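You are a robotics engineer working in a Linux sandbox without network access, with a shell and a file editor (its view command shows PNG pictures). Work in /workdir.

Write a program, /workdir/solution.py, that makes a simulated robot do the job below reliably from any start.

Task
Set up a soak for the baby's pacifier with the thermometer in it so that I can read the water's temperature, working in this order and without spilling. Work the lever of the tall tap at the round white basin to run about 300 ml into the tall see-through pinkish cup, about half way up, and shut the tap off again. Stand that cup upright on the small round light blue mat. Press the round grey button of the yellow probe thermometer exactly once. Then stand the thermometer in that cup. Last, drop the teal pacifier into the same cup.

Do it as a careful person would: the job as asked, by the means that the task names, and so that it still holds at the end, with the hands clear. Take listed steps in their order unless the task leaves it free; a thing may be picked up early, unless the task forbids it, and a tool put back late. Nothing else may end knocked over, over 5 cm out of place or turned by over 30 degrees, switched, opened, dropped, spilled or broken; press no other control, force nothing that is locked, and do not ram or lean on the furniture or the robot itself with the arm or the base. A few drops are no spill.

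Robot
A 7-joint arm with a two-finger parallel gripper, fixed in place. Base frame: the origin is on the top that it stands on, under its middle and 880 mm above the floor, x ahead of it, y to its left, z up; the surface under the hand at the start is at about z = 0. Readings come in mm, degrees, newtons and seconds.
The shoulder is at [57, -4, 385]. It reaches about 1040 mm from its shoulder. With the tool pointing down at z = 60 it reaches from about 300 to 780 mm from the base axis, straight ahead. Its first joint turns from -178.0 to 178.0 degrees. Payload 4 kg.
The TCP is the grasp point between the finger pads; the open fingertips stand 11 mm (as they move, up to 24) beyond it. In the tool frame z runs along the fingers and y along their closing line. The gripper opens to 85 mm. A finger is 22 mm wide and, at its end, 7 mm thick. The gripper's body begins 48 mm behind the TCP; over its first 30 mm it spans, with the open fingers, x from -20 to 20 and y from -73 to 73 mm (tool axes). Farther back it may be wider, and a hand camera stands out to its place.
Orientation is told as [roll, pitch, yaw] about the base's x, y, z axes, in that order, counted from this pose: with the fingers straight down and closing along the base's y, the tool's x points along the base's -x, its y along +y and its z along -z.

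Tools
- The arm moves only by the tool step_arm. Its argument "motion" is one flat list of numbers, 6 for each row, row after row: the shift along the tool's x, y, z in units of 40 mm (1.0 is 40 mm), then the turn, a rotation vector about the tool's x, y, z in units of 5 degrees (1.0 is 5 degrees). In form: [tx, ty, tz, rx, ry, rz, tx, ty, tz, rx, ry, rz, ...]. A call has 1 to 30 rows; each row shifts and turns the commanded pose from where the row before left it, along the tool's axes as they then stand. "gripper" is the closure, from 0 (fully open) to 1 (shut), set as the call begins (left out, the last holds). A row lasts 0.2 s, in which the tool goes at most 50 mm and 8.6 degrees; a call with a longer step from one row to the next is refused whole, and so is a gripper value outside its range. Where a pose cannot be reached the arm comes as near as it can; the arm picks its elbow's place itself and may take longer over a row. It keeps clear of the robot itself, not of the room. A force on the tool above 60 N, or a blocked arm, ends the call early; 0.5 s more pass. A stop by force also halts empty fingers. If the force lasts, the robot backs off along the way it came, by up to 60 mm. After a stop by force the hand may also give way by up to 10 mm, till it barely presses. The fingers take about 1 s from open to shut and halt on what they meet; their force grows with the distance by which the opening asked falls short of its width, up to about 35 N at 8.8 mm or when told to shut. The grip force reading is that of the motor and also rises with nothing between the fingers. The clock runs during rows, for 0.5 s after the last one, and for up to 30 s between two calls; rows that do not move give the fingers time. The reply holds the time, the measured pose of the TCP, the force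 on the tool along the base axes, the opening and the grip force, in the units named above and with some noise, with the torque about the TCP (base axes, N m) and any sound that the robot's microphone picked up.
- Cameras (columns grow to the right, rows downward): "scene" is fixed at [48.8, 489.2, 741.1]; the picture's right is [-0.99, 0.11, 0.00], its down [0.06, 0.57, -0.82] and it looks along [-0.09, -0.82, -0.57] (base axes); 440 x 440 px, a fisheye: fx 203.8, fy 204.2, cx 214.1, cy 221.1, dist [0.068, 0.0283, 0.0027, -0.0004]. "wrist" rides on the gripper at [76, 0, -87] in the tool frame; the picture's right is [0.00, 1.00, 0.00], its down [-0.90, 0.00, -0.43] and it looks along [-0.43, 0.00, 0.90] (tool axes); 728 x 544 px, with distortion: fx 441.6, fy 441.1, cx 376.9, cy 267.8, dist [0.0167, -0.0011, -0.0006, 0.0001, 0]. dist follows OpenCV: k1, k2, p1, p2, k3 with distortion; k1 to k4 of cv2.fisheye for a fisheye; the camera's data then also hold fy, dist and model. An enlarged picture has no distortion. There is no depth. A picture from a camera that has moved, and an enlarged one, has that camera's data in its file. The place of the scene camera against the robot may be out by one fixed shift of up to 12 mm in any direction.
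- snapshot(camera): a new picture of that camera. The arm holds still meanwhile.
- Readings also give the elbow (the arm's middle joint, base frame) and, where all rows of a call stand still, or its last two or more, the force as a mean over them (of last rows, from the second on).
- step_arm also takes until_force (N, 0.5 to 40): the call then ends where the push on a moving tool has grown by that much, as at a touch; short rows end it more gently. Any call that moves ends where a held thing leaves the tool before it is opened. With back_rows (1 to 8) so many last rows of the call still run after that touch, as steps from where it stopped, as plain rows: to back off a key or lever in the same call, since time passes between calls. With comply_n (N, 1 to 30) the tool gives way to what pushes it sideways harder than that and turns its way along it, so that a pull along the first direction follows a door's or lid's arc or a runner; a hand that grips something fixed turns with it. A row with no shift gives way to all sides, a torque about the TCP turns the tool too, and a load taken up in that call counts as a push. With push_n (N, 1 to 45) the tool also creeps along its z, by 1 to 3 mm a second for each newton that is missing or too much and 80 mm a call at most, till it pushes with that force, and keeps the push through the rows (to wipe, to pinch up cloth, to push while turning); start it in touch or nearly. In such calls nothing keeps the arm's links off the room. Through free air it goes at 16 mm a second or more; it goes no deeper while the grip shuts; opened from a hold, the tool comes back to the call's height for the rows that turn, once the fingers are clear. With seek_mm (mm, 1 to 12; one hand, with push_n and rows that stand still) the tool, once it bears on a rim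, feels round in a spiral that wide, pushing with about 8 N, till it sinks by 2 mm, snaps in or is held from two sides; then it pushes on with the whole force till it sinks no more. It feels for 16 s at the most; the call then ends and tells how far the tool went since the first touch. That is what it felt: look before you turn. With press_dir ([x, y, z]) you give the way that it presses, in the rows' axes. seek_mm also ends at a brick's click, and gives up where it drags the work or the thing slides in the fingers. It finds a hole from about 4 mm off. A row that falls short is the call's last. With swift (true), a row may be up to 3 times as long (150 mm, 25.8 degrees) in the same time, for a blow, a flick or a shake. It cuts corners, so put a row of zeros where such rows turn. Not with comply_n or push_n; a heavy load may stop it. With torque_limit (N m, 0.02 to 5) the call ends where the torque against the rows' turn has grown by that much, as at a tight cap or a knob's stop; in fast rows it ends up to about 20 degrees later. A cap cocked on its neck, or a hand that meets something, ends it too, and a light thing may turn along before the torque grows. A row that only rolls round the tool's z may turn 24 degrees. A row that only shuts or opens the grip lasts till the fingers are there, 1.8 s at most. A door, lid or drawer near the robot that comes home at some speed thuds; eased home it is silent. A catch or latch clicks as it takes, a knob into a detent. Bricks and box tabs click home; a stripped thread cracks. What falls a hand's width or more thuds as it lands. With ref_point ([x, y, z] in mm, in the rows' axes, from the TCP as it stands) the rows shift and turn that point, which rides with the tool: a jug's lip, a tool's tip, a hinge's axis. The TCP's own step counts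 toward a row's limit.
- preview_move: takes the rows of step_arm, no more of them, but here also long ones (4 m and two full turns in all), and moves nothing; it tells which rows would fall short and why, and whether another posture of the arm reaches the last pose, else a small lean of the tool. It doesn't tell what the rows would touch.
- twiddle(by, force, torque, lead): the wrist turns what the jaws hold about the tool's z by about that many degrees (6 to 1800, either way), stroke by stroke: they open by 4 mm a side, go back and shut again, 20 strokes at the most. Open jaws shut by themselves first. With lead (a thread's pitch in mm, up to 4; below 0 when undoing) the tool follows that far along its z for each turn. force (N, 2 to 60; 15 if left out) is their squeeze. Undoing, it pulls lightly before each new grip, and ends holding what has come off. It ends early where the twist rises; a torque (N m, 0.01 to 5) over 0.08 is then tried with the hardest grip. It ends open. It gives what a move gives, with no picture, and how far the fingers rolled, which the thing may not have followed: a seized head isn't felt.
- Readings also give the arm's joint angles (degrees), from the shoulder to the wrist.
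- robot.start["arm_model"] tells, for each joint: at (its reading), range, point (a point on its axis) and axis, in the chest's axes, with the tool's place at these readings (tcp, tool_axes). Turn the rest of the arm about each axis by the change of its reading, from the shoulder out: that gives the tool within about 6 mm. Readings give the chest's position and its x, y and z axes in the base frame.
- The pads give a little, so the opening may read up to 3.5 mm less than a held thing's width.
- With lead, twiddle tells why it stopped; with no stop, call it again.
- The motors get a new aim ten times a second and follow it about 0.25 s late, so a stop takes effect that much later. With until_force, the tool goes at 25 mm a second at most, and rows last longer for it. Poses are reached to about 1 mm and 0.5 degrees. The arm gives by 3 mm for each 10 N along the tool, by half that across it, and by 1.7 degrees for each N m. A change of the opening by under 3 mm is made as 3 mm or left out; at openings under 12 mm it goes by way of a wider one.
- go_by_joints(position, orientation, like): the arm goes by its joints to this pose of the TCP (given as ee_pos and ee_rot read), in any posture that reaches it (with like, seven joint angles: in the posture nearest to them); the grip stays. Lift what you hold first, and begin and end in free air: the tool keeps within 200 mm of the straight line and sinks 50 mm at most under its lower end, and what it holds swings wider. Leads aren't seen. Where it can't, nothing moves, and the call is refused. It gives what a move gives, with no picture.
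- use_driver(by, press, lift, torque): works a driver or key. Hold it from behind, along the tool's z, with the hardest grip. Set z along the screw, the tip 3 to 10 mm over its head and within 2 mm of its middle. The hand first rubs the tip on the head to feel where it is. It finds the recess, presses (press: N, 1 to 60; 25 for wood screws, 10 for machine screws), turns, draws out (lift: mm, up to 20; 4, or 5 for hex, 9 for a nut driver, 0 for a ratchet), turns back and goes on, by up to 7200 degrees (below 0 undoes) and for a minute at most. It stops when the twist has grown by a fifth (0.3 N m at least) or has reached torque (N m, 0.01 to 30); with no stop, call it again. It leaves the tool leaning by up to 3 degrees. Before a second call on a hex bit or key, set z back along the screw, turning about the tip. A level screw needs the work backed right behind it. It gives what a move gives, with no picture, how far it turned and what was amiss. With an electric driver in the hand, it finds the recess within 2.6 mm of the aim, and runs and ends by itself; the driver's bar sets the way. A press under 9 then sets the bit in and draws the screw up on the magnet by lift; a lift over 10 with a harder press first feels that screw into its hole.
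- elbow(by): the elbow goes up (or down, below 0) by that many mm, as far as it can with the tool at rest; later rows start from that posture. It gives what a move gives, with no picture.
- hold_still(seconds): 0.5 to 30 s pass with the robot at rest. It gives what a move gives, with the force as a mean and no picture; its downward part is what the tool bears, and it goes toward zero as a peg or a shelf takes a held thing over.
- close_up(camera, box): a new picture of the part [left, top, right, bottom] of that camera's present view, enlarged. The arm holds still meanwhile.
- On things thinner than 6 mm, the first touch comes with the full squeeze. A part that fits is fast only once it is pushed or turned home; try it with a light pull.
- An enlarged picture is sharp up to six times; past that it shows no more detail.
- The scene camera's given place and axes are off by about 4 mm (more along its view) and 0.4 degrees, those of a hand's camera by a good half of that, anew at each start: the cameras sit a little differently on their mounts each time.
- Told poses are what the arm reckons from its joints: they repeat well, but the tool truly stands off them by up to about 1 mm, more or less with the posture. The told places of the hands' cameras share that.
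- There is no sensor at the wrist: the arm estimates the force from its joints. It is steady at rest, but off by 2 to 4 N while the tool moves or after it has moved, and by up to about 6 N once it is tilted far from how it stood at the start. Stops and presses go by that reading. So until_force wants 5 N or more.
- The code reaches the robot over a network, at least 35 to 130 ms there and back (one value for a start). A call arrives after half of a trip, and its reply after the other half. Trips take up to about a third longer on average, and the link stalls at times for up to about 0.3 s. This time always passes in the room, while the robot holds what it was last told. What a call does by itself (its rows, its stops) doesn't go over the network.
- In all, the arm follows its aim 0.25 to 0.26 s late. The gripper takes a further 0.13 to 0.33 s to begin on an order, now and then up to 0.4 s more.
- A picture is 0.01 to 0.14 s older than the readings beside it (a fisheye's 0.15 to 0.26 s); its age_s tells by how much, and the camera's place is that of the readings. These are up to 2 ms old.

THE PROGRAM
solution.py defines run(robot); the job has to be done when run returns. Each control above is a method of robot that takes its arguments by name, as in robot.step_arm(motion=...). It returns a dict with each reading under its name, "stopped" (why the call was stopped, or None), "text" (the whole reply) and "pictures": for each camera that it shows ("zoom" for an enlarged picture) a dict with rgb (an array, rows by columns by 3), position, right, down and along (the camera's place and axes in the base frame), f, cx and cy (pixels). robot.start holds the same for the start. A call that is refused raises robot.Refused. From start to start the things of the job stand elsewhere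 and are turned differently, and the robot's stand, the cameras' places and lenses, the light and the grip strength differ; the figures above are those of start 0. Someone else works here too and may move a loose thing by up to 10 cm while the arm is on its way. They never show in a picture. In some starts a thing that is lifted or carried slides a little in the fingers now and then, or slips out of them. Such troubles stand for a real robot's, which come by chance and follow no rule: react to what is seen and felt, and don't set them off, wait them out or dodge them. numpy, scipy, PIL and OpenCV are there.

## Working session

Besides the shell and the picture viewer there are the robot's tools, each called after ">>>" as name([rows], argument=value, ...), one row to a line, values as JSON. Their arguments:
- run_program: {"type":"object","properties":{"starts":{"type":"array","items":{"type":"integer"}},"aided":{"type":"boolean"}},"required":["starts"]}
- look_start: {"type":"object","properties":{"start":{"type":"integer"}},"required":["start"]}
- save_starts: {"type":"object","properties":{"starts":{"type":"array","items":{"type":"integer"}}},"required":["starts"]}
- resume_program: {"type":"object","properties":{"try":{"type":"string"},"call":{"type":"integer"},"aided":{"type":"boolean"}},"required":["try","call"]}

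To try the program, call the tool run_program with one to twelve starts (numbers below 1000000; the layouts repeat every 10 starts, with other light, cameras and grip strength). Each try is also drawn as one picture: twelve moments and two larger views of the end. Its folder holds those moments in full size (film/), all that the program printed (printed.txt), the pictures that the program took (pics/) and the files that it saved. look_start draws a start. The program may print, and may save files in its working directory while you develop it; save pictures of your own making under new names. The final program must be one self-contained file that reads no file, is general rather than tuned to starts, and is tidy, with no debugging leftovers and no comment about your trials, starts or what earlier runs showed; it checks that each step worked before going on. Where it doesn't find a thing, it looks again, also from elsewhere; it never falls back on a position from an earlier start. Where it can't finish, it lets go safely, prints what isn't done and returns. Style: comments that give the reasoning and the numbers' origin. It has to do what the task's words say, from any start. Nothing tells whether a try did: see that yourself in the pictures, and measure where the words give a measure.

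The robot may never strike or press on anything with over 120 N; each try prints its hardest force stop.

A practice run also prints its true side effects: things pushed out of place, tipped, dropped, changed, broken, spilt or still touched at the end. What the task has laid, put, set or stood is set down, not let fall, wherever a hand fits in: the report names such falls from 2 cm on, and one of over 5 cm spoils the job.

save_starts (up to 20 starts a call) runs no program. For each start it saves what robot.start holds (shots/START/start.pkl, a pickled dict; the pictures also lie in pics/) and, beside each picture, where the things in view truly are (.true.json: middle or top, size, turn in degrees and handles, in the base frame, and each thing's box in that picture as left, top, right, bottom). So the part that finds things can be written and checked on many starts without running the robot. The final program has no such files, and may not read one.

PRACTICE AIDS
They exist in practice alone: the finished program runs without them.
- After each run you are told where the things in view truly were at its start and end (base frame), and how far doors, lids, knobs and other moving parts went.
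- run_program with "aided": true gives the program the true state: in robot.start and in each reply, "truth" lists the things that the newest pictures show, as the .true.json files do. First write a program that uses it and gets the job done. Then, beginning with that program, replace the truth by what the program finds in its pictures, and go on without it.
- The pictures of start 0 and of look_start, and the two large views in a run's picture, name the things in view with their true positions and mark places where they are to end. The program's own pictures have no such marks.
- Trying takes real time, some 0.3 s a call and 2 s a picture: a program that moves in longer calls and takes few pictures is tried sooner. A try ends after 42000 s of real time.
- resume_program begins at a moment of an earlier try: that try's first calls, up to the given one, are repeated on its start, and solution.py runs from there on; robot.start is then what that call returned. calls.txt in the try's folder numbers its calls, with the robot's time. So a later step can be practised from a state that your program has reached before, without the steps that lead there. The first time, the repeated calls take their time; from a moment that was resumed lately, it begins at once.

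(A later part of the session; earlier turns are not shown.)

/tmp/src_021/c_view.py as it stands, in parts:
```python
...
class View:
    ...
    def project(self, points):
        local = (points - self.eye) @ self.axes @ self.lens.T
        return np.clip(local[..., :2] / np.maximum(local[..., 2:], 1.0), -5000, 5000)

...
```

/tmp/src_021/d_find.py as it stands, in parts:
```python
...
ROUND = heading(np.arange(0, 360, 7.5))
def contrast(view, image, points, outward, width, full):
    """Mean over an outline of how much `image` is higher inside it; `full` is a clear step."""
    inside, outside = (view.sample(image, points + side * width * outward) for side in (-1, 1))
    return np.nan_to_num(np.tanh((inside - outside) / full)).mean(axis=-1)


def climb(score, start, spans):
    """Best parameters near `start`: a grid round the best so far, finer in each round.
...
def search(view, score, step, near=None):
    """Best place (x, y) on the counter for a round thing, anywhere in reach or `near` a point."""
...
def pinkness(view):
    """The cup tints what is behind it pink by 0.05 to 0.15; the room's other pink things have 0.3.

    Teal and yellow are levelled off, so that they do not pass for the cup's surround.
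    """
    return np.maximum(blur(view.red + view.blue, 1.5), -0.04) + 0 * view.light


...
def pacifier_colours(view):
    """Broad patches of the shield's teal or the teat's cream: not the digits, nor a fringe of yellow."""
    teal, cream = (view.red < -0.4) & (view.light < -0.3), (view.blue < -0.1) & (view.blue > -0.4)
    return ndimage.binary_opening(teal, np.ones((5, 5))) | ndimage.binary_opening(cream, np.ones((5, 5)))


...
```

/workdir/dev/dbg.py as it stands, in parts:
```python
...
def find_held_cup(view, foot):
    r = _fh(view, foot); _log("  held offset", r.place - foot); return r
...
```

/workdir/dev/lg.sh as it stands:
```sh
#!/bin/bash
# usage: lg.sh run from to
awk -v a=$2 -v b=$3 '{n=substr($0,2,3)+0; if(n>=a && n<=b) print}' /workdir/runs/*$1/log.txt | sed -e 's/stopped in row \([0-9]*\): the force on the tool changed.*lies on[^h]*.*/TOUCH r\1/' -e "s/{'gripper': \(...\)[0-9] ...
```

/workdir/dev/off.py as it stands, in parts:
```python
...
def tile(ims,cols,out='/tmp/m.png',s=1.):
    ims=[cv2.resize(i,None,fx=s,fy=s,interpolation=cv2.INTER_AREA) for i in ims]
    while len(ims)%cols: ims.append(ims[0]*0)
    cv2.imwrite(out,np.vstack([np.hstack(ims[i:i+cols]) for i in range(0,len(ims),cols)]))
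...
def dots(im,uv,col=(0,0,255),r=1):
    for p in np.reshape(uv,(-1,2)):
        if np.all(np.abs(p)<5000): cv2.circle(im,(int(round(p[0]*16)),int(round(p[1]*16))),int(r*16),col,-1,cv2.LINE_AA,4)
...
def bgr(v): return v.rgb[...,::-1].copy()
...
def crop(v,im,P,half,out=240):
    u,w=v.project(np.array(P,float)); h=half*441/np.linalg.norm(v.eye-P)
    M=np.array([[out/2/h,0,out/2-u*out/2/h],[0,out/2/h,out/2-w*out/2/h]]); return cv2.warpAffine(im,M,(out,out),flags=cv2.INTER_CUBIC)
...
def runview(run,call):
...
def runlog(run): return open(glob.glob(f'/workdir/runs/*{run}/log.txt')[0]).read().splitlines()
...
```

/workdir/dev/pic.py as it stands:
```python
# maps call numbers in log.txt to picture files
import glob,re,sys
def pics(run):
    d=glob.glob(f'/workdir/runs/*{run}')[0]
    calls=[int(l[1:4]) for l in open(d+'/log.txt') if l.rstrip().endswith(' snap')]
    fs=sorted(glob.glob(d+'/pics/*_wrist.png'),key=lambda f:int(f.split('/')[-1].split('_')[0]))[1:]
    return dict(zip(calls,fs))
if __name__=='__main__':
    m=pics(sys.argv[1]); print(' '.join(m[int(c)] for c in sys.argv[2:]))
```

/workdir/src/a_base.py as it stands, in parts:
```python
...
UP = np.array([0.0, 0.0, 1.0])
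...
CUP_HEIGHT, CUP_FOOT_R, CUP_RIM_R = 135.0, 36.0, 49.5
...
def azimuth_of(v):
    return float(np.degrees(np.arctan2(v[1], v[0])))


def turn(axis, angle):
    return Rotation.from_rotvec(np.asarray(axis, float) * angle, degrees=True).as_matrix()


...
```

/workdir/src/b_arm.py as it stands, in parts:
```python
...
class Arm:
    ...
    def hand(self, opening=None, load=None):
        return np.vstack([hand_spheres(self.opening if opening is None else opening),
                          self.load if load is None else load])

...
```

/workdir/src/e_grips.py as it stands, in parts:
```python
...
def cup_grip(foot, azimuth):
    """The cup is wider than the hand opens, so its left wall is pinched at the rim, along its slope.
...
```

>>> run_program(starts=[122,124,126,128])

```text
start 122: the program ran to its end; ended at 434 s after 243 calls; force stops 0; side effects: none; picture: runs/023_start122/film.png
truly, at the start (base frame, mm): measuring cup middle [548.0, -447.0, 68.0], turned -134.0 degrees; drip mat middle [325.0, -572.0, 2.0], turned 3.0 degrees; probe thermometer start button middle [222.0, -217.0, 16.0], slid to -0.0 (shut 0.0, open 2.0); probe thermometer middle [273.0, -269.0, 7.0], turned -46.0 degrees; pacifier middle [401.0, -471.0, 17.0], turned -112.0 degrees; worn toothbrush head middle [-72.0, -369.0, 186.0], turned 135.0 degrees; toothpaste tube lid middle [-39.0, -686.0, 483.0], turned to -0.0 degrees (shut 0.0, open 150.0); toothpaste tube middle [-40.0, -687.0, 558.0], turned 144.0 degrees; lens solution bottle middle [-196.0, -531.0, 546.0], turned 153.0 degrees; ultrasonic cleaner lid middle [-10.0, -576.0, 106.0], turned to -0.0 degrees (shut 0.0, open 105.0); ultrasonic cleaner start button middle [6.0, -475.0, 53.0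], slid to -0.0 (shut 0.0, open 3.0); electric toothbrush middle [-74.0, -371.0, 83.0], turned 135.0 degrees; dental retainer middle [81.0, -403.0, 5.0], turned 155.0 degrees; silver brooch middle [134.0, -488.0, 11.0], turned 135.0 degrees; battery cover middle [140.0, -730.0, 162.0], turned to -0.0 degrees (shut 0.0, open 120.0); retainer tablet middle [11.0, -414.0, 5.0], turned -135.0 degrees
truly, at the end (base frame, mm): measuring cup middle [332.0, -574.0, 72.0], turned -144.0 degrees; drip mat middle [325.0, -572.0, 2.0], turned 3.0 degrees; probe thermometer start button middle [352.0, -601.0, 153.0], slid to -0.0 (shut 0.0, open 2.0); probe thermometer middle [337.0, -581.0, 84.0], turned 126.0 degrees; pacifier middle [318.0, -550.0, 65.0], turned -121.0 degrees; battery cover middle [140.0, -730.0, 162.0], turned to -0.0 degrees (shut 0.0, open 120.0); gold bangle middle [209.0, -527.0, 9.0], turned 135.0 degrees; battery middle [163.0, -601.0, 25.0], turned 135.0 degrees; automatic soap dispenser middle [174.0, -696.0, 85.0], turned 135.0 degrees; rechargeable battery middle [177.0, -643.0, 25.0], turned 135.0 degrees; jewelry dish middle [180.0, -498.0, 7.0], turned 135.0 degrees; silver brooch middle [134.0, -488.0, 11.0], turned 135.0 degrees; ultrasonic cleaner lid middle [-10.0, -576.0, 106.0], turned to -0.0 degrees (shut 0.0, open 105.0); ultrasonic cleaner start button middle [6.0, -475.0, 53.0], slid to -0.0 (shut 0.0, open 3.0); dental retainer middle [81.0, -403.0, 5.0], turned 155.0 degrees; ultrasonic cleaner middle [0.0, -566.0, 50.0], turned 135.0 degrees
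truly, parts that move: probe thermometer start button slides from 0 (shut) to 2 (open) mm: -0 at the start, -0 to -0 on the way, -0 at the end; toothpaste tube lid turns from 0 (shut) to 150 (open) degrees: -0 at the start, -0 to -0 on the way, -0 at the end; ultrasonic cleaner lid turns from 0 (shut) to 105 (open) degrees: -0 at the start, -0 to -0 on the way, -0 at the end; ultrasonic cleaner start button slides from 0 (shut) to 3 (open) mm: -0 at the start, -0 to -0 on the way, -0 at the end; battery cover turns from 0 (shut) to 120 (open) degrees: -0 at the start, -0 to -0 on the way, -0 at the end; counter tap turns from 0 (shut) to 45 (open) degrees: 0 at the start, 0 to 13.2 on the way, 0 at the end; electric toothbrush start button slides from 0 (shut) to 2 (open) mm: -0 at the start, -0 to -0 on the way, -0 at the end; tweezers leg turns from 0 (shut) to 6 (open) degrees: -0 at the start, -0 to -0 on the way, -0 at the end
The cup holds about 298 ml.
All done.

start 124: the program ran to its end; ended at 696 s after 347 calls; force stops 0; side effects: none; picture: runs/023_start124/film.png
truly, at the start (base frame, mm): measuring cup middle [814.0, 48.0, 68.0], turned -161.0 degrees; drip mat middle [516.0, 42.0, 2.0], turned 167.0 degrees; probe thermometer start button middle [373.0, 13.0, 16.0], slid to -0.0 (shut 0.0, open 2.0); probe thermometer middle [377.0, -60.0, 7.0], turned -87.0 degrees; pacifier middle [754.0, -434.0, 17.0], turned -55.0 degrees
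truly, at the end (base frame, mm): measuring cup middle [521.0, 45.0, 72.0], turned -130.0 degrees; drip mat middle [516.0, 42.0, 2.0], turned 168.0 degrees; probe thermometer start button middle [541.0, 69.0, 154.0], slid to -0.0 (shut 0.0, open 2.0); probe thermometer middle [524.0, 52.0, 85.0], turned -133.0 degrees; pacifier middle [509.0, 32.0, 117.0], turned -32.0 degrees; jewelry dish middle [480.0, -225.0, 7.0], turned -180.0 degrees; gold bangle middle [520.0, -225.0, 9.0], turned -180.0 degrees; dental retainer middle [343.0, -228.0, 5.0], turned -160.0 degrees; battery middle [540.0, -310.0, 25.0], turned -180.0 degrees; retainer tablet middle [300.0, -285.0, 5.0], turned -90.0 degrees; nail care drawer middle [320.0, -78.0, -177.0], slid to 0.0 (shut 0.0, open 380.0); rechargeable battery middle [580.0, -330.0, 25.0], turned -180.0 degrees
truly, parts that move: probe thermometer start button slides from 0 (shut) to 2 (open) mm: -0 at the start, -0 to -0 on the way, -0 at the end; toothpaste tube lid turns from 0 (shut) to 150 (open) degrees: -0 at the start, -0 to -0 on the way, -0 at the end; battery cover turns from 0 (shut) to 120 (open) degrees: -0 at the start, -0 to -0 on the way, -0 at the end; counter tap turns from 0 (shut) to 45 (open) degrees: 0 at the start, 0 to 13 on the way, 0 at the end; ultrasonic cleaner lid turns from 0 (shut) to 105 (open) degrees: -0 at the start, -0 to -0 on the way, -0 at the end; ultrasonic cleaner start button slides from 0 (shut) to 3 (open) mm: -0 at the start, -0 to -0 on the way, -0 at the end; electric toothbrush start button slides from 0 (shut) to 2 (open) mm: -0 at the start, -0 to -0 on the way, -0 at the end; nail care drawer slides from 0 (shut) to 380 (open) mm: 0 at the start, 0 to 0 on the way, 0 at the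 end
The cup holds about 295 ml.
Trying to stand the cup on the mat: the arm did not get to [531.  85. 167.] (stopped in row 6: the held thing left the tool; the commanded pose is now the measured one).
Trying to drop the pacifier into the cup: the pacifier is not seen in the cup.
Trying to drop the pacifier into the cup: the arm has no clear way to the pacifier.
Trying to drop the pacifier into the cup: the arm has no clear way to the pacifier.
Trying to drop the pacifier into the cup: the arm has no clear way to the pacifier.
Trying to drop the pacifier into the cup: the arm has no clear way to the pacifier.
Trying to drop the pacifier into the cup: the arm has no clear way to the pacifier.
Not done: drop the pacifier into the cup.

start 126: the program ran to its end; ended at 451 s after 212 calls; force stops 0; side effects: none; picture: runs/023_start126/film.png
truly, at the start (base frame, mm): measuring cup middle [682.0, 56.0, 68.0], turned 118.0 degrees; drip mat middle [498.0, -72.0, 2.0], turned -133.0 degrees; probe thermometer middle [370.0, 42.0, 7.0], turned -62.0 degrees; pacifier middle [617.0, -94.0, 17.0], turned -12.0 degrees; battery cover middle [515.0, -418.0, 162.0], turned to -0.0 degrees (shut 0.0, open 120.0); battery charger plug middle [400.0, -626.0, 210.0], turned 180.0 degrees; ultrasonic cleaner lid middle [300.0, -414.0, 106.0], turned to -0.0 degrees (shut 0.0, open 105.0); automatic soap dispenser middle [515.0, -369.0, 85.0], turned 180.0 degrees; ultrasonic cleaner plug middle [260.0, -626.0, 210.0], turned 180.0 degrees; battery middle [440.0, -310.0, 25.0], turned 180.0 degrees; rechargeable battery middle [480.0, -330.0, 25.0], turned 180.0 degrees; ultrasonic cleaner middle [300.0, -400.0, 50.0], turned 180.0 degrees;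 gold bangle middle [420.0, -225.0, 9.0], turned 180.0 degrees; silver brooch middle [340.0, -250.0, 11.0], turned 180.0 degrees; jewelry dish middle [380.0, -225.0, 7.0], turned 180.0 degrees; battery charger cord middle [399.0, -590.0, 59.0]
truly, at the end (base frame, mm): measuring cup middle [492.0, -72.0, 72.0], turned 55.0 degrees; drip mat middle [498.0, -72.0, 2.0], turned -133.0 degrees; probe thermometer start button middle [512.0, -97.0, 155.0], slid to -0.0 (shut 0.0, open 2.0); probe thermometer middle [500.0, -77.0, 85.0], turned 124.0 degrees; pacifier middle [467.0, -60.0, 69.0], turned -71.0 degrees; gold bangle middle [420.0, -225.0, 9.0], turned 180.0 degrees; jewelry dish middle [380.0, -225.0, 7.0], turned 180.0 degrees; silver brooch middle [340.0, -250.0, 11.0], turned 180.0 degrees; battery middle [440.0, -310.0, 25.0], turned 180.0 degrees; dental retainer middle [243.0, -228.0, 5.0], turned -160.0 degrees; rechargeable battery middle [480.0, -330.0, 25.0], turned 180.0 degrees; automatic soap dispenser middle [515.0, -369.0, 85.0], turned 180.0 degrees; ultrasonic cleaner lid middle [300.0, -414.0, 106.0], turned to -0.0 degrees (shut 0.0, open 105.0); retainer tablet middle [200.0, -285.0, 5.0], turned -90.0 degrees; ultrasonic cleaner middle [300.0, -400.0, 50.0], turned 180.0 degrees
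truly, parts that move: battery cover turns from 0 (shut) to 120 (open) degrees: -0 at the start, -0 to -0 on the way, -0 at the end; ultrasonic cleaner lid turns from 0 (shut) to 105 (open) degrees: -0 at the start, -0 to -0 on the way, -0 at the end; toothpaste tube lid turns from 0 (shut) to 150 (open) degrees: -0 at the start, -0 to -0 on the way, -0 at the end; counter tap turns from 0 (shut) to 45 (open) degrees: 0 at the start, 0 to 13.8 on the way, 0 at the end; ultrasonic cleaner start button slides from 0 (shut) to 3 (open) mm: -0 at the start, -0 to -0 on the way, -0 at the end; probe thermometer start button slides from 0 (shut) to 2 (open) mm: -0 at the start, -0 to -0 on the way, -0 at the end; electric toothbrush start button slides from 0 (shut) to 2 (open) mm: -0 at the start, -0 to -0 on the way, -0 at the end; nail care drawer slides from 0 (shut) to 380 (open) mm: 0 at the start, 0 to 0 on the way, 0 at the end
The cup holds about 290 ml.
All done.

start 128: the program ran to its end; ended at 459 s after 227 calls; force stops 0; side effects: none; picture: runs/023_start128/film.png
truly, at the start (base frame, mm): measuring cup middle [531.0, 66.0, 68.0], turned -87.0 degrees; drip mat middle [705.0, -4.0, 2.0], turned 99.0 degrees; probe thermometer start button middle [294.0, -36.0, 16.0], slid to -0.0 (shut 0.0, open 2.0); probe thermometer middle [361.0, -66.0, 7.0], turned -25.0 degrees; pacifier middle [557.0, -193.0, 17.0], turned 139.0 degrees; toothpaste tube middle [357.0, -514.0, 558.0], turned -171.0 degrees; battery cover middle [515.0, -417.0, 162.0], turned to -0.0 degrees (shut 0.0, open 120.0); toothpaste tube lid middle [258.0, -548.0, 483.0], turned to -0.0 degrees (shut 0.0, open 150.0); worn toothbrush head middle [110.0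, -312.0, 186.0], turned 180.0 degrees; toothpaste tube middle [258.0, -549.0, 558.0], turned 174.0 degrees; ultrasonic cleaner lid middle [300.0, -414.0, 106.0], turned to -0.0 degrees (shut 0.0, open 105.0); gold bangle middle [420.0, -225.0, 9.0], turned -180.0 degrees; automatic soap dispenser middle [515.0, -369.0, 85.0], turned -180.0 degrees; battery middle [440.0, -310.0, 25.0], turned -180.0 degrees; toothpaste tube middle [356.0, -589.0, 558.0], turned 169.0 degrees; jewelry dish middle [380.0, -225.0, 7.0], turned -180.0 degrees
truly, at the end (base frame, mm): measuring cup middle [703.0, -2.0, 72.0], turned -84.0 degrees; drip mat middle [705.0, -4.0, 2.0], turned 99.0 degrees; probe thermometer start button middle [737.0, 1.0, 153.0], slid to -0.0 (shut 0.0, open 2.0); probe thermometer middle [711.0, -1.0, 84.0], turned -175.0 degrees; pacifier middle [684.0, 11.0, 62.0], turned -134.0 degrees; gold bangle middle [420.0, -225.0, 9.0], turned -180.0 degrees; automatic soap dispenser middle [515.0, -369.0, 85.0], turned -180.0 degrees; jewelry dish middle [380.0, -225.0, 7.0], turned -180.0 degrees; silver brooch middle [340.0, -250.0, 11.0], turned 180.0 degrees
truly, parts that move: probe thermometer start button slides from 0 (shut) to 2 (open) mm: -0 at the start, -0 to -0 on the way, -0 at the end; battery cover turns from 0 (shut) to 120 (open) degrees: -0 at the start, -0 to -0 on the way, -0 at the end; toothpaste tube lid turns from 0 (shut) to 150 (open) degrees: -0 at the start, -0 to -0 on the way, -0 at the end; ultrasonic cleaner lid turns from 0 (shut) to 105 (open) degrees: -0 at the start, -0 to -0 on the way, -0 at the end; counter tap turns from 0 (shut) to 45 (open) degrees: 0 at the start, 0 to 13 on the way, 0 at the end; ultrasonic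 cleaner start button slides from 0 (shut) to 3 (open) mm: -0 at the start, -0 to -0 on the way, -0 at the end; electric toothbrush start button slides from 0 (shut) to 2 (open) mm: -0 at the start, -0 to -0 on the way, -0 at the end; nail care drawer slides from 0 (shut) to 380 (open) mm: 0 at the start, 0 to 0 on the way, 0 at the end
The cup holds about 305 ml.
All done.
```

```bash
cd /workdir && grep -n "lower_pacifier\|pacifier_in_cup\|coloured_points\|reach the\|held offset\|FAILED\|< take" runs/023_start124/log.txt | cut -c1-150 | head -40; for r in 122 126 128; do grep "held offset\|< take" runs/023_start$r/log.txt | cut -c1-100; done
```

```text
102:[ 41   97.1] < reach the cup way 0 of 11 cost 0.0 gap [60.] cpu 0.1
109:[ 45  104.0] < take ([-94.7  30.3  86.6], arr(3, 3)) 
115:[ 48  126.3]   held offset [  6.5 -10.9 -13.6]
142:[ 61  150.5] < reach the cup way 0 of 11 cost 0.0 gap [32.] cpu 0.4
149:[ 65  156.8] < take ([-93.4  30.3  88.3], arr(3, 3)) 
154:[ 67  158.2]   held offset [ 0.6 -0.7 -7.3]
181:[ 80  189.1] < reach the cup way 0 of 11 cost 0.0 gap [28.] cpu 0.4
188:[ 84  195.6] < take ([-94.8  32.2  87.5], arr(3, 3)) 
193:[ 86  196.9]   held offset [-2.8  0.5 -1.3]
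214:[ 95  218.7] < reach the lever way 0 of 12 cost 0.0 gap [60.] cpu 0.2
247:[110  248.9] < reach the lever way 0 of 12 cost 0.0 gap [60.] cpu 0.3
297:[130  295.2] < reach the cup way 0 of 11 cost 0.0 gap [25.] cpu 0.4
304:[134  301.8] < take ([-93.9  30.2  88. ], arr(3, 3)) 
308:[136  307.9] < carry_cup FAILED the arm did not get to [531.  85. 167.] (stopped in row 6: the held thing left the tool; the commanded pose is now
309:[136  307.9] < move_cup FAILED the arm did not get to [531.  85. 167.] (stopped in row 6: the held thing left the tool; the commanded pose is now 
310:[136  307.9] < cup_on_mat FAILED the arm did not get to [531.  85. 167.] (stopped in row 6: the held thing left the tool; the commanded pose is no
311:[136  307.9] < stand_cup FAILED the arm did not get to [531.  85. 167.] (stopped in row 6: the held thing left the tool; the commanded pose is now
347:[149  333.1] < reach the cup way 0 of 11 cost 0.0 gap [35.] cpu 0.3
354:[153  339.4] < take ([-93.9  30.4  88.4], arr(3, 3)) 
361:[157  352.2]   held offset [  2.3  -2.2 -12.2]
393:[170  375.6] < reach the cup way 4 of 11 cost 3.1 gap [60.] cpu 0.2
400:[174  382.0] < take ([-93.7  28.9  86.5], arr(3, 3)) 
405:[176  383.4]   held offset [-2.4  2.7 -3.1]
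434:[187  408.0] < reach the thermometer way 6 of 36 cost 3.0 gap [47.] cpu 0.6
462:[201  433.5] < reach the thermometer way 1 of 8 cost 2.5 gap [31.] cpu 0.8
469:[205  439.4] < take ([-65.2   0.7  49.5], arr(3, 3)) cpu 2.0
489:[213  457.9] < reach the cup way 10 of 22 cost 5.6 gap [60.] cpu 0.5
510:[227  484.9] < coloured_points arr(606, 3)[549.   79.5 136. ] 
513:[227  484.9] > lower_pacifier ()
520:[231  489.1] < coloured_points arr(667, 3)[549.   79.5 132. ] 
545:[246  522.9] < reach the pacifier way 1652 of 2520 cost 9.1 gap [26.] cpu 2.5
552:[250  528.4] < take ([ 0.9 -0.1 16.6], arr(3, 3)) cpu 18.1
567:[256  541.1] < reach the cup way 70 of 90 cost 9.7 gap [60.] cpu 0.4
572:[259  549.0] > pacifier_in_cup ()
579:[264  555.8] < coloured_points arr(10670, 3)[507.4 118.8  84. ] 
580:[264  555.8] < pacifier_in_cup False 
581:[264  555.8] < drop_pacifier FAILED the pacifier is not seen in the cup
597:[266  558.1] > pacifier_in_cup ()
603:[270  564.0] < coloured_points arr(10942, 3)[508.9 119.7  84. ] 
604:[270  564.0] < pacifier_in_cup False 
[ 46  105.7] < take ([-94.8  30.4  87.2], arr(3, 3)) 
[ 50  128.3]   held offset [-1.6  5.4 -0.9]
[ 99  231.8] < take ([-95.4  29.7  89.2], arr(3, 3)) 
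[103  245.6]   held offset [ 0.1 -6.1 -7.4]
[132  300.8] < take ([-70.8  -0.1  20.6], arr(3, 3)) 
[183  405.8] < take ([-0.2 -0.1 12.4], arr(3, 3)) cpu 4.7
[ 46  100.2] < take ([-94.1  31.3  88.7], arr(3, 3)) 
[ 49  120.8]   held offset [ 2.4 -2.6 -8. ]
[ 98  223.5] < take ([-95.6  29.9  89. ], arr(3, 3)) 
[101  234.4]   held offset [ 2.7 -9.5 -7.9]
[128  286.0] < take ([-92.9  29.4  86.5], arr(3, 3)) cpu 2.3
[130  287.4]   held offset [ 0.7  0.5 -6.3]
[159  349.3] < take ([-66.7   0.4  40.7], arr(3, 3)) 
[196  423.0] < take ([ 0.5  0.7 16.1], arr(3, 3)) cpu 5.0
[ 46  103.8] < take ([-92.9  30.6  86.7], arr(3, 3)) 
[ 50  125.7]   held offset [ 2.  -7.1 -8.1]
[ 82  186.3] < take ([-93.3  29.7  87.4], arr(3, 3)) 
[ 84  187.6]   held offset [-2.6  1.5 -1.8]
[118  261.1] < take ([-94.4  30.2  86.9], arr(3, 3)) 
[121  271.9]   held offset [ 0.2 -1.6 -6.2]
[163  348.3] < take ([-70.4  -1.3  19.3], arr(3, 3)) 
[207  434.1] < take ([ 0.5 -0.6 14.8], arr(3, 3)) cpu 18.6
```

```bash
cd /workdir && dev/lg.sh 023_start124 250 264; python dev/pic.py 023_start124 255 >/dev/null 2>&1; python - <<'EOF'
exec(open('/workdir/dev/off.py').read())
run='023_start124'; cs=[c for c in pics(run) if 250<=c<=266]; print(cs)
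ims=[]
for c in cs:
    v=runview(run,c); m=bgr(v); k=pacifier_colours(v); m2=m.copy(); m2[k]=(255,0,255)
    ims+=[crop(v,m,(520,45,110),90,380),crop(v,m2,(520,45,110),90,380)]
tile(ims,4)
EOF
```

```text
[250 528.4] step 2 g1.0 p [ 755.3 -428.9 41.1] w 11.7 F [-0.4 1.7 1.5] 
[250 528.4] < take ([ 0.9 -0.1 16.6], arr(3, 3)) cpu 18.1
[251 529.1] step 1 p [ 755.6 -428.6 48.7] w 11.7 F [-0.5 0.5 -1.5] 
[252 530.1] step 2 p [ 739.8 -427.2 80.3] w 11.7 F [0.5 0.8 0. ] 
[253 531.8] step 6 p [ 742.4 -399.4 179.7] w 11.7 F [0.3 0.3 0.6] 
[253 531.8] > cup_still_on_mat ()
[253 531.8] > locate (cup)
[254 537.5] go_b p [419.1 37.6 303.5] w 11.7 F [0.5 1.8 0.3] q [ 0 0 -6 139 0 11 0] 
[254 537.5] < reach look at [521. 48. 66.] way 6 of 90 cost 8.0 gap [60.] cpu 0.4
[255 537.5] snap
[255 537.5] < find_cup S([519.4 46.8 4. ], 0.59, 0.0) 
[255 537.5] < locate S([519.4 46.8 4. ], 0.59, 0.0) 
[255 537.5] > off_mat ()
[255 537.5] < off_mat 3.55 
[255 537.5] < cup_still_on_mat [519.4 46.8 4. ] 
[256 541.1] go_b p [506.8 36.6 265.7] w 11.7 F [-0.9 -0.9 -0.4] q [ -9 18 -13 121 -3 20 42] 
[256 541.1] < reach the cup way 70 of 90 cost 9.7 gap [60.] cpu 0.4
[257 545.7] step 20 {'until_force': 7} p [506.1 37.6 166.4] w 11.7 F [1.7 1. 2.5] 
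[257 545.7] > release ((([506.3 36.9 266.1], arr(3, 3)), ([506.8 36.6 265.7], arr(3, 3))))
[258 547.2] step 2 g0.6 p [506.1 37.9 165.9] w 32.4 F [0.3 1.6 0. ] 
[259 549.0] step 6 p [505.9 37.1 267.2] w 32.4 F [-0.9 1.3 0. ] 
[259 549.0] > pacifier_in_cup ()
[260 551.4] go_b p [442.8 72.6 287.5] w 32.4 F [0.1 1.2 0.2] q [-20 8 -26 132 -22 16 42] 
[261 553.3] step 2 g0.0 p [442.5 72.8 287.3] w 85.0 F [0.6 1.6 0.9] 
[261 553.3] < reach look at [519. 47. 104.] way 36 of 90 cost 5.0 gap [60.] cpu 0.6
[262 553.3] snap
[263 555.8] step 5 p [452.9 -46.3 286.3] w 85.0 F [1. 2. 1.9] 
[264 555.8] snap
[264 555.8] < coloured_points arr(10670, 3)[507.4 118.8 84. ] 
[264 555.8] < pacifier_in_cup False 
[264 555.8] < drop_pacifier FAILED the pacifier is not seen in the cup
[264 555.8] > recover ()
[264 555.8] > make_sure_tap_is_shut ()
[264 555.8] > drop_pacifier (True)
[264 555.8] > cup_on_mat (14.00)
[264 555.8] > mat_under_cup ()
[264 555.8] > locate (cup)
[255, 262, 264, 266]
```

View /tmp/m.png

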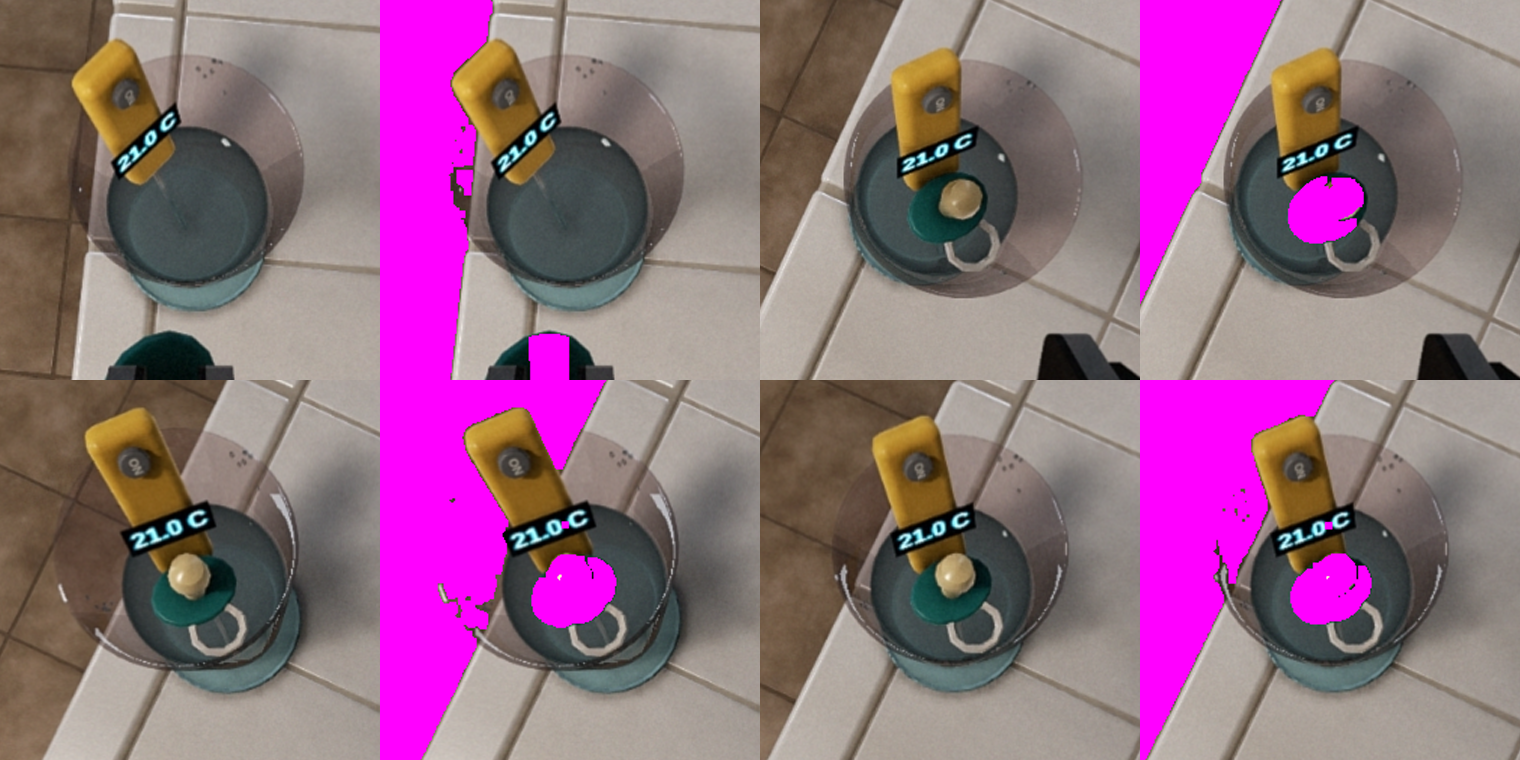

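```bash
cd /workdir && python - <<'EOF'
exec(open('/workdir/dev/off.py').read())
def vec(s): return np.array(s.split(),float)
for run in sorted(glob.glob('runs/023*')):
    L=runlog(run[5:]); goal=off=None; w=[]
    for l in L:
        m=re.search(r'> carry_cup \(\[(.*?)\]',l)
        if m: goal=vec(m.group(1)); off=None; w=[]; hand=None
        m=re.search(r'held offset \[(.*?)\]',l)
        if m: off=vec(m.group(1))
        m=re.search(r' p \[(.*?)\] w ([\d.]+)',l)
        if m and goal is not None and float(m.group(2))<20: w.append(m.group(2)); hand=vec(m.group(1))
        m=re.search(r'< find_cup S\(\[(.*?)\], ([\d.]+)',l)
        if m and goal is not None and off is not None:
            R=turn(UP,azimuth_of(goal)); print(run[-3:],'goal',goal,'offset(ahead,left,up)',off@R,'ended',((vec(m.group(1))-goal)@R)[:2],m.group(2),'touch z',round(hand[2]-goal[2]-123,1),w[0],w[-1]); goal=None
print()
for run in sorted(glob.glob('runs/02[13]*')+glob.glob('runs/019*')):
    L=runlog(run[5:]); i=[k for k,l in enumerate(L) if '> lower_pacifier' in l]
    if not i: continue
    o=[]
    for l in L[i[0]:]:
        m=re.search(r'^\[ *(\d+).*find_pacifier S\(\[(.*?)\], ([\d.]+), (.*?)\)',l)
        if m: o.append((int(m.group(1)),float(m.group(4))%180))
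        if 'reach the cup' in l: o.append(l.split('cup')[1][:25]); break
    print(run[5:],o[:3],o[-1])
EOF
```

```text
122 goal [ 425.5 -845.2   12. ] offset(ahead,left,up) [-5.5  1.  -0.9] ended [4.5 0.4] 0.81 touch z 1.3 12.4 12.4
122 goal [ 323.6 -570.2    4. ] offset(ahead,left,up) [ 5.4 -2.9 -7.4] ended [6.7 4.6] 0.62 touch z 7.4 8.8 8.8
124 goal [ 902.  -299.6   12. ] offset(ahead,left,up) [  9.6  -8.3 -13.6] ended [10.4 11.4] 0.85 touch z 8.2 8.2 8.2
124 goal [ 902.  -299.6   12. ] offset(ahead,left,up) [ 0.8 -0.5 -7.3] ended [7.1 7.3] 0.84 touch z 3.6 10.9 10.9
124 goal [ 902.  -299.6   12. ] offset(ahead,left,up) [-2.8 -0.4 -1.3] ended [5.9 2.5] 0.83 touch z 2.0 10.9 10.9
124 goal [517.4  43.1   4. ] offset(ahead,left,up) [  2.1  -2.4 -12.2] ended [ 2.9 10.4] 0.71 touch z 6.1 10.9 10.5
124 goal [518.5  44.2   4. ] offset(ahead,left,up) [-2.2  2.9 -3.1] ended [3.1 3.5] 0.72 touch z 2.6 11.7 11.7
126 goal [ 801.  -297.4   12. ] offset(ahead,left,up) [ 3.2 -1.6 -8. ] ended [1.1 4.3] 0.88 touch z 2.7 11.5 11.5
126 goal [497.7 -71.    4. ] offset(ahead,left,up) [ 4.  -9.  -7.9] ended [11.8  2.1] 0.95 touch z 8.5 8.3 8.3
126 goal [497.7 -70.1   4. ] offset(ahead,left,up) [ 0.6  0.6 -6.3] ended [-4.6  1.7] 0.79 touch z 1.5 13.1 13.1
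128 goal [ 804.  -303.9   12. ] offset(ahead,left,up) [ 4.4 -5.9 -8.1] ended [7.2 6.8] 0.74 touch z 2.3 10.8 10.8
128 goal [ 804.  -303.9   12. ] offset(ahead,left,up) [-3.   0.5 -1.8] ended [3.4 0.4] 0.75 touch z 1.9 12.0 12.0
128 goal [705.4  -4.7   4. ] offset(ahead,left,up) [ 0.2 -1.6 -6.2] ended [0.3 3.4] 0.63 touch z 2.1 11.5 11.5

019_start110 [(177, 5.5), (191, 39.69999999999999), ' way 10 of 90 cost 4.1 ga']  way 10 of 90 cost 4.1 ga
019_start113 [(179, 81.7), (194, 90.9), ' way 70 of 90 cost 9.7 ga']  way 70 of 90 cost 9.7 ga
019_start116 [(173, 167.5), (188, 5.300000000000011), ' way 60 of 90 cost 7.5 ga']  way 60 of 90 cost 7.5 ga
019_start118 [(156, 136.2), (170, 137.5), ' way 85 of 90 cost 1.2 ga']  way 85 of 90 cost 1.2 ga
021_start120 [(186, 6.099999999999994), (200, 174.7), ' way 5 of 90 cost 1.2 gap']  way 5 of 90 cost 1.2 gap
021_start121 [(159, 72.1), (163, 135.5), ' way 70 of 90 cost 9.7 ga']  way 70 of 90 cost 9.7 ga
021_start123 [(178, 81.9), (193, 90.7), ' way 75 of 90 cost 7.5 ga']  way 75 of 90 cost 7.5 ga
021_start125 [(207, 110.2), (211, 106.0), ' way 60 of 90 cost 7.5 ga']  way 60 of 90 cost 7.5 ga
021_start126 [(176, 169.5), (181, 0.0), (186, 169.1)] (211, 0.0)
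021_start127 [(177, 22.400000000000006), (191, 0.0), (196, 22.5)] (658, 0.0)
021_start129 [(169, 158.8), (183, 125.9), ' way 85 of 90 cost 1.2 ga']  way 85 of 90 cost 1.2 ga
023_start122 [(176, 62.5), (180, 41.80000000000001), ' way 25 of 90 cost 9.7 ga']  way 25 of 90 cost 9.7 ga
023_start124 [(233, 115.6), (247, 130.6), ' way 70 of 90 cost 9.7 ga']  way 70 of 90 cost 9.7 ga
023_start126 [(188, 168.7), (193, 153.2), ' way 0 of 90 cost 0.0 gap']  way 0 of 90 cost 0.0 gap
023_start128 [(190, 135.8), (204, 136.6), ' way 0 of 90 cost 0.0 gap']  way 0 of 90 cost 0.0 gap
```

```bash
cd /workdir && cat > dev/n3.py <<'EOF'
exec(open('/workdir/dev/off.py').read())
def vec(s): return np.array(s.split(),float)
rows=[]; ims=[]
for run in sorted(glob.glob('runs/02[13]*')):
    run=run[5:]; L=runlog(run); goal=call=None; old=run.startswith('021')
    for l in L:
        m=re.search(r'> carry_cup \(\[(.*?)\]',l)
        if m: goal=vec(m.group(1)); call=None
        m=re.search(r' p \[(.*?)\] w ([\d.]+)',l)
        if m and goal is not None and float(m.group(2))<20: w=float(m.group(2)); hand=vec(m.group(1))
        if 'find_held_cup' in l: call=int(l[1:4])
        m=re.search(r'< find_cup S\(\[(.*?)\], ([\d.]+)',l)
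        if m and goal is not None and call:
            v=runview(run,call); g,ax=cup_grip(np.zeros(3),0); R=v.arm.axes@ax.T
            if old: g=g+[-2,0,4]
            meant=v.arm.position-R@g
            true=(vec(m.group(1))-(hand-R@g))@R; true[2]=goal[2]-(hand-R@g)[2]
            pink,rim=pinkness(v),CUP_RIM_R*ROUND+CUP_HEIGHT*UP
            a=(find_held_cup(v,meant).place-meant)@R
            def sc(r,width):
                feet=meant+np.c_[r[:,0],np.full(len(r),1.),r[:,1]]@R.T
                return contrast(v,pink,feet[:,None]+rim,ROUND,width,0.04)
            b,s=climb(sc,[4,-4],[12,10])
            print(run,call,'w',w,'true',true,'3dof',a,'2dof',b,round(s,2)); rows.append(np.r_[w,true,a,b,old]); goal=None
            if abs(true[0])>11 or len(ims)==0:
                im=bgr(v); c=meant+R@(true*[1,1,1]); dots(im,v.project(c+rim)); dots(im,v.project(c+CUP_FOOT_R*ROUND),(0,255,0)); ims.append(im[100:,230:])
np.save('/tmp/rows.npy',rows); tile(ims[:6],3)
EOF
python dev/n3.py
```

```text
021_start120 49 w 9.1 true [11.7 -1.2 -3.5] 3dof [ 1.4 -2.2 -6.1] 2dof [-2.5 -0.7] 0.4
021_start120 115 w 9.6 true [-1.6 -2.4 -1.9] 3dof [-1.3 -1.1 -4.4] 2dof [-3.9 -0.6] 0.36
021_start121 50 w 10.4 true [-3.6 -0.5 -0. ] 3dof [-5.5  0.5  0.3] 2dof [-6.1  1.2] 0.36
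021_start121 106 w 9.5 true [-1.  -2.1 -2.4] 3dof [-2.5  0.1 -0.7] 2dof [-3.2  0.4] 0.35
021_start123 49 w 10.8 true [ 3.   3.4 -1.3] 3dof [-1.3 -3.1 -5.4] 2dof [-6.4  1.1] 0.4
021_start123 105 w 11.5 true [-2.7  2.7 -0.5] 3dof [  1.7  -7.5 -11.8] 2dof [-6.5  0.4] 0.41
021_start124 49 w 10.5 true [ 1.4 -0.6 -0.5] 3dof [-4.  -0.1 -1.2] 2dof [-6.3  1.6] 0.38
021_start124 105 w 9.8 true [-1.5 -0.8 -1.7] 3dof [ 0.5 -3.3 -6.8] 2dof [-4.6  0.2] 0.33
021_start125 51 w 10.4 true [ 8.2 -0.9 -2.9] 3dof [ 2.5 -1.6 -5.2] 2dof [-1.9 -0.2] 0.37
021_start125 107 w 9.1 true [ 8.5 -0.9 -5.4] 3dof [ 4.2 -2.3 -6.5] 2dof [ 0.1 -0.9] 0.35
021_start126 50 w 10.9 true [ 2.2  1.1 -0.2] 3dof [-2.5  1.2 -0.2] 2dof [-4.3  2. ] 0.36
021_start126 106 w 7.2 true [21.6  6.5 -9.5] 3dof [10.4 -6.2 -9.6] 2dof [ 5.2 -8.6] 0.23
021_start126 124 w 10.9 true [15.7  6.4 -0.7] 3dof [ 1.3 -3.4 -7.7] 2dof [-4.5 -0.4] 0.39
021_start127 49 w 5.9 true [23.8 15.7 -4.8] 3dof [ 9.  -7.2 -5.6] 2dof [-2.5  8.4] 0.29
021_start127 68 w 10.5 true [ 0.8  0.5 -1. ] 3dof [ 2.7 -5.8 -8.4] 2dof [-4.8  1.9] 0.39
021_start127 123 w 9.2 true [ 5.  -0.8 -2.7] 3dof [-0.5 -3.7 -4.1] 2dof [-5.5  2.9] 0.35
021_start128 50 w 10.0 true [-0.4  0.6 -0.7] 3dof [-0.2 -6.1 -7.5] 2dof [-6.9  2.4] 0.37
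021_start128 120 w 6.8 true [ 7.5  1.9 -5.1] 3dof [ 2.3 -2.8 -6.2] 2dof [-2.2 -0.2] 0.35
021_start129 51 w 10.4 true [-0.3 -0.1  0.4] 3dof [-2.2 -3.8 -4. ] 2dof [-6.7  2.7] 0.35
021_start129 116 w 9.3 true [ 5.3  1.  -4.7] 3dof [ 1.5 -4.6 -8.9] 2dof [-6.2  0.6] 0.32
023_start122 50 w 12.4 true [-1.5  0.8 -1.2] 3dof [-5.8  2.  -2. ] 2dof [-5.8 -2.9] 0.38
023_start122 103 w 8.8 true [12.1  2.9 -7.6] 3dof [ 4.6 -1.8 -8.6] 2dof [ 1.  -3.8] 0.38
023_start124 48 w 8.2 true [19.3  2.9 -8.1] 3dof [ 4.5 -5.5 -9.3] 2dof [-4.6  2.5] 0.29
023_start124 67 w 10.9 true [25.8 11.9 -3.7] 3dof [-5.2  2.5 -0.6] 2dof [-4.7 -2.2] 0.38
023_start124 86 w 10.9 true [10.1  1.8 -1.6] 3dof [-5.8 -0.4 -0.4] 2dof [-5.5 -0.7] 0.33
023_start124 157 w 10.5 true [ 0.7  9.9 -6.5] 3dof [  1.4  -1.7 -12.6] 2dof [-1.1 -8.4] 0.38
023_start124 176 w 11.7 true [-3.3  5.8 -2.5] 3dof [-4.   2.3 -3.4] 2dof [-3.1 -5.7] 0.36
023_start126 49 w 11.5 true [ 4.4  2.3 -2.7] 3dof [ 3.8 -3.4 -9.1] 2dof [-3.1 -1. ] 0.37
023_start126 101 w 8.3 true [15.3  6.3 -8.7] 3dof [10.  -4.5 -9.1] 2dof [0.1 1.9] 0.25
023_start126 130 w 13.1 true [-18.9   8.6  -1.6] 3dof [-0.1 -0.7 -7.3] 2dof [-1.6 -5.6] 0.34
023_start128 50 w 10.8 true [10.7  0.6 -2.3] 3dof [-0.4 -3.5 -3.8] 2dof [-6.   3.8] 0.37
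023_start128 84 w 12.0 true [-0.3  1.2 -1.9] 3dof [-4.1  0.2 -1.8] 2dof [-4.8 -1. ] 0.38
023_start128 121 w 11.5 true [ 0.2  1.9 -2.3] 3dof [-5.7  0.7 -1.2] 2dof [-5.9 -0.8] 0.4
```

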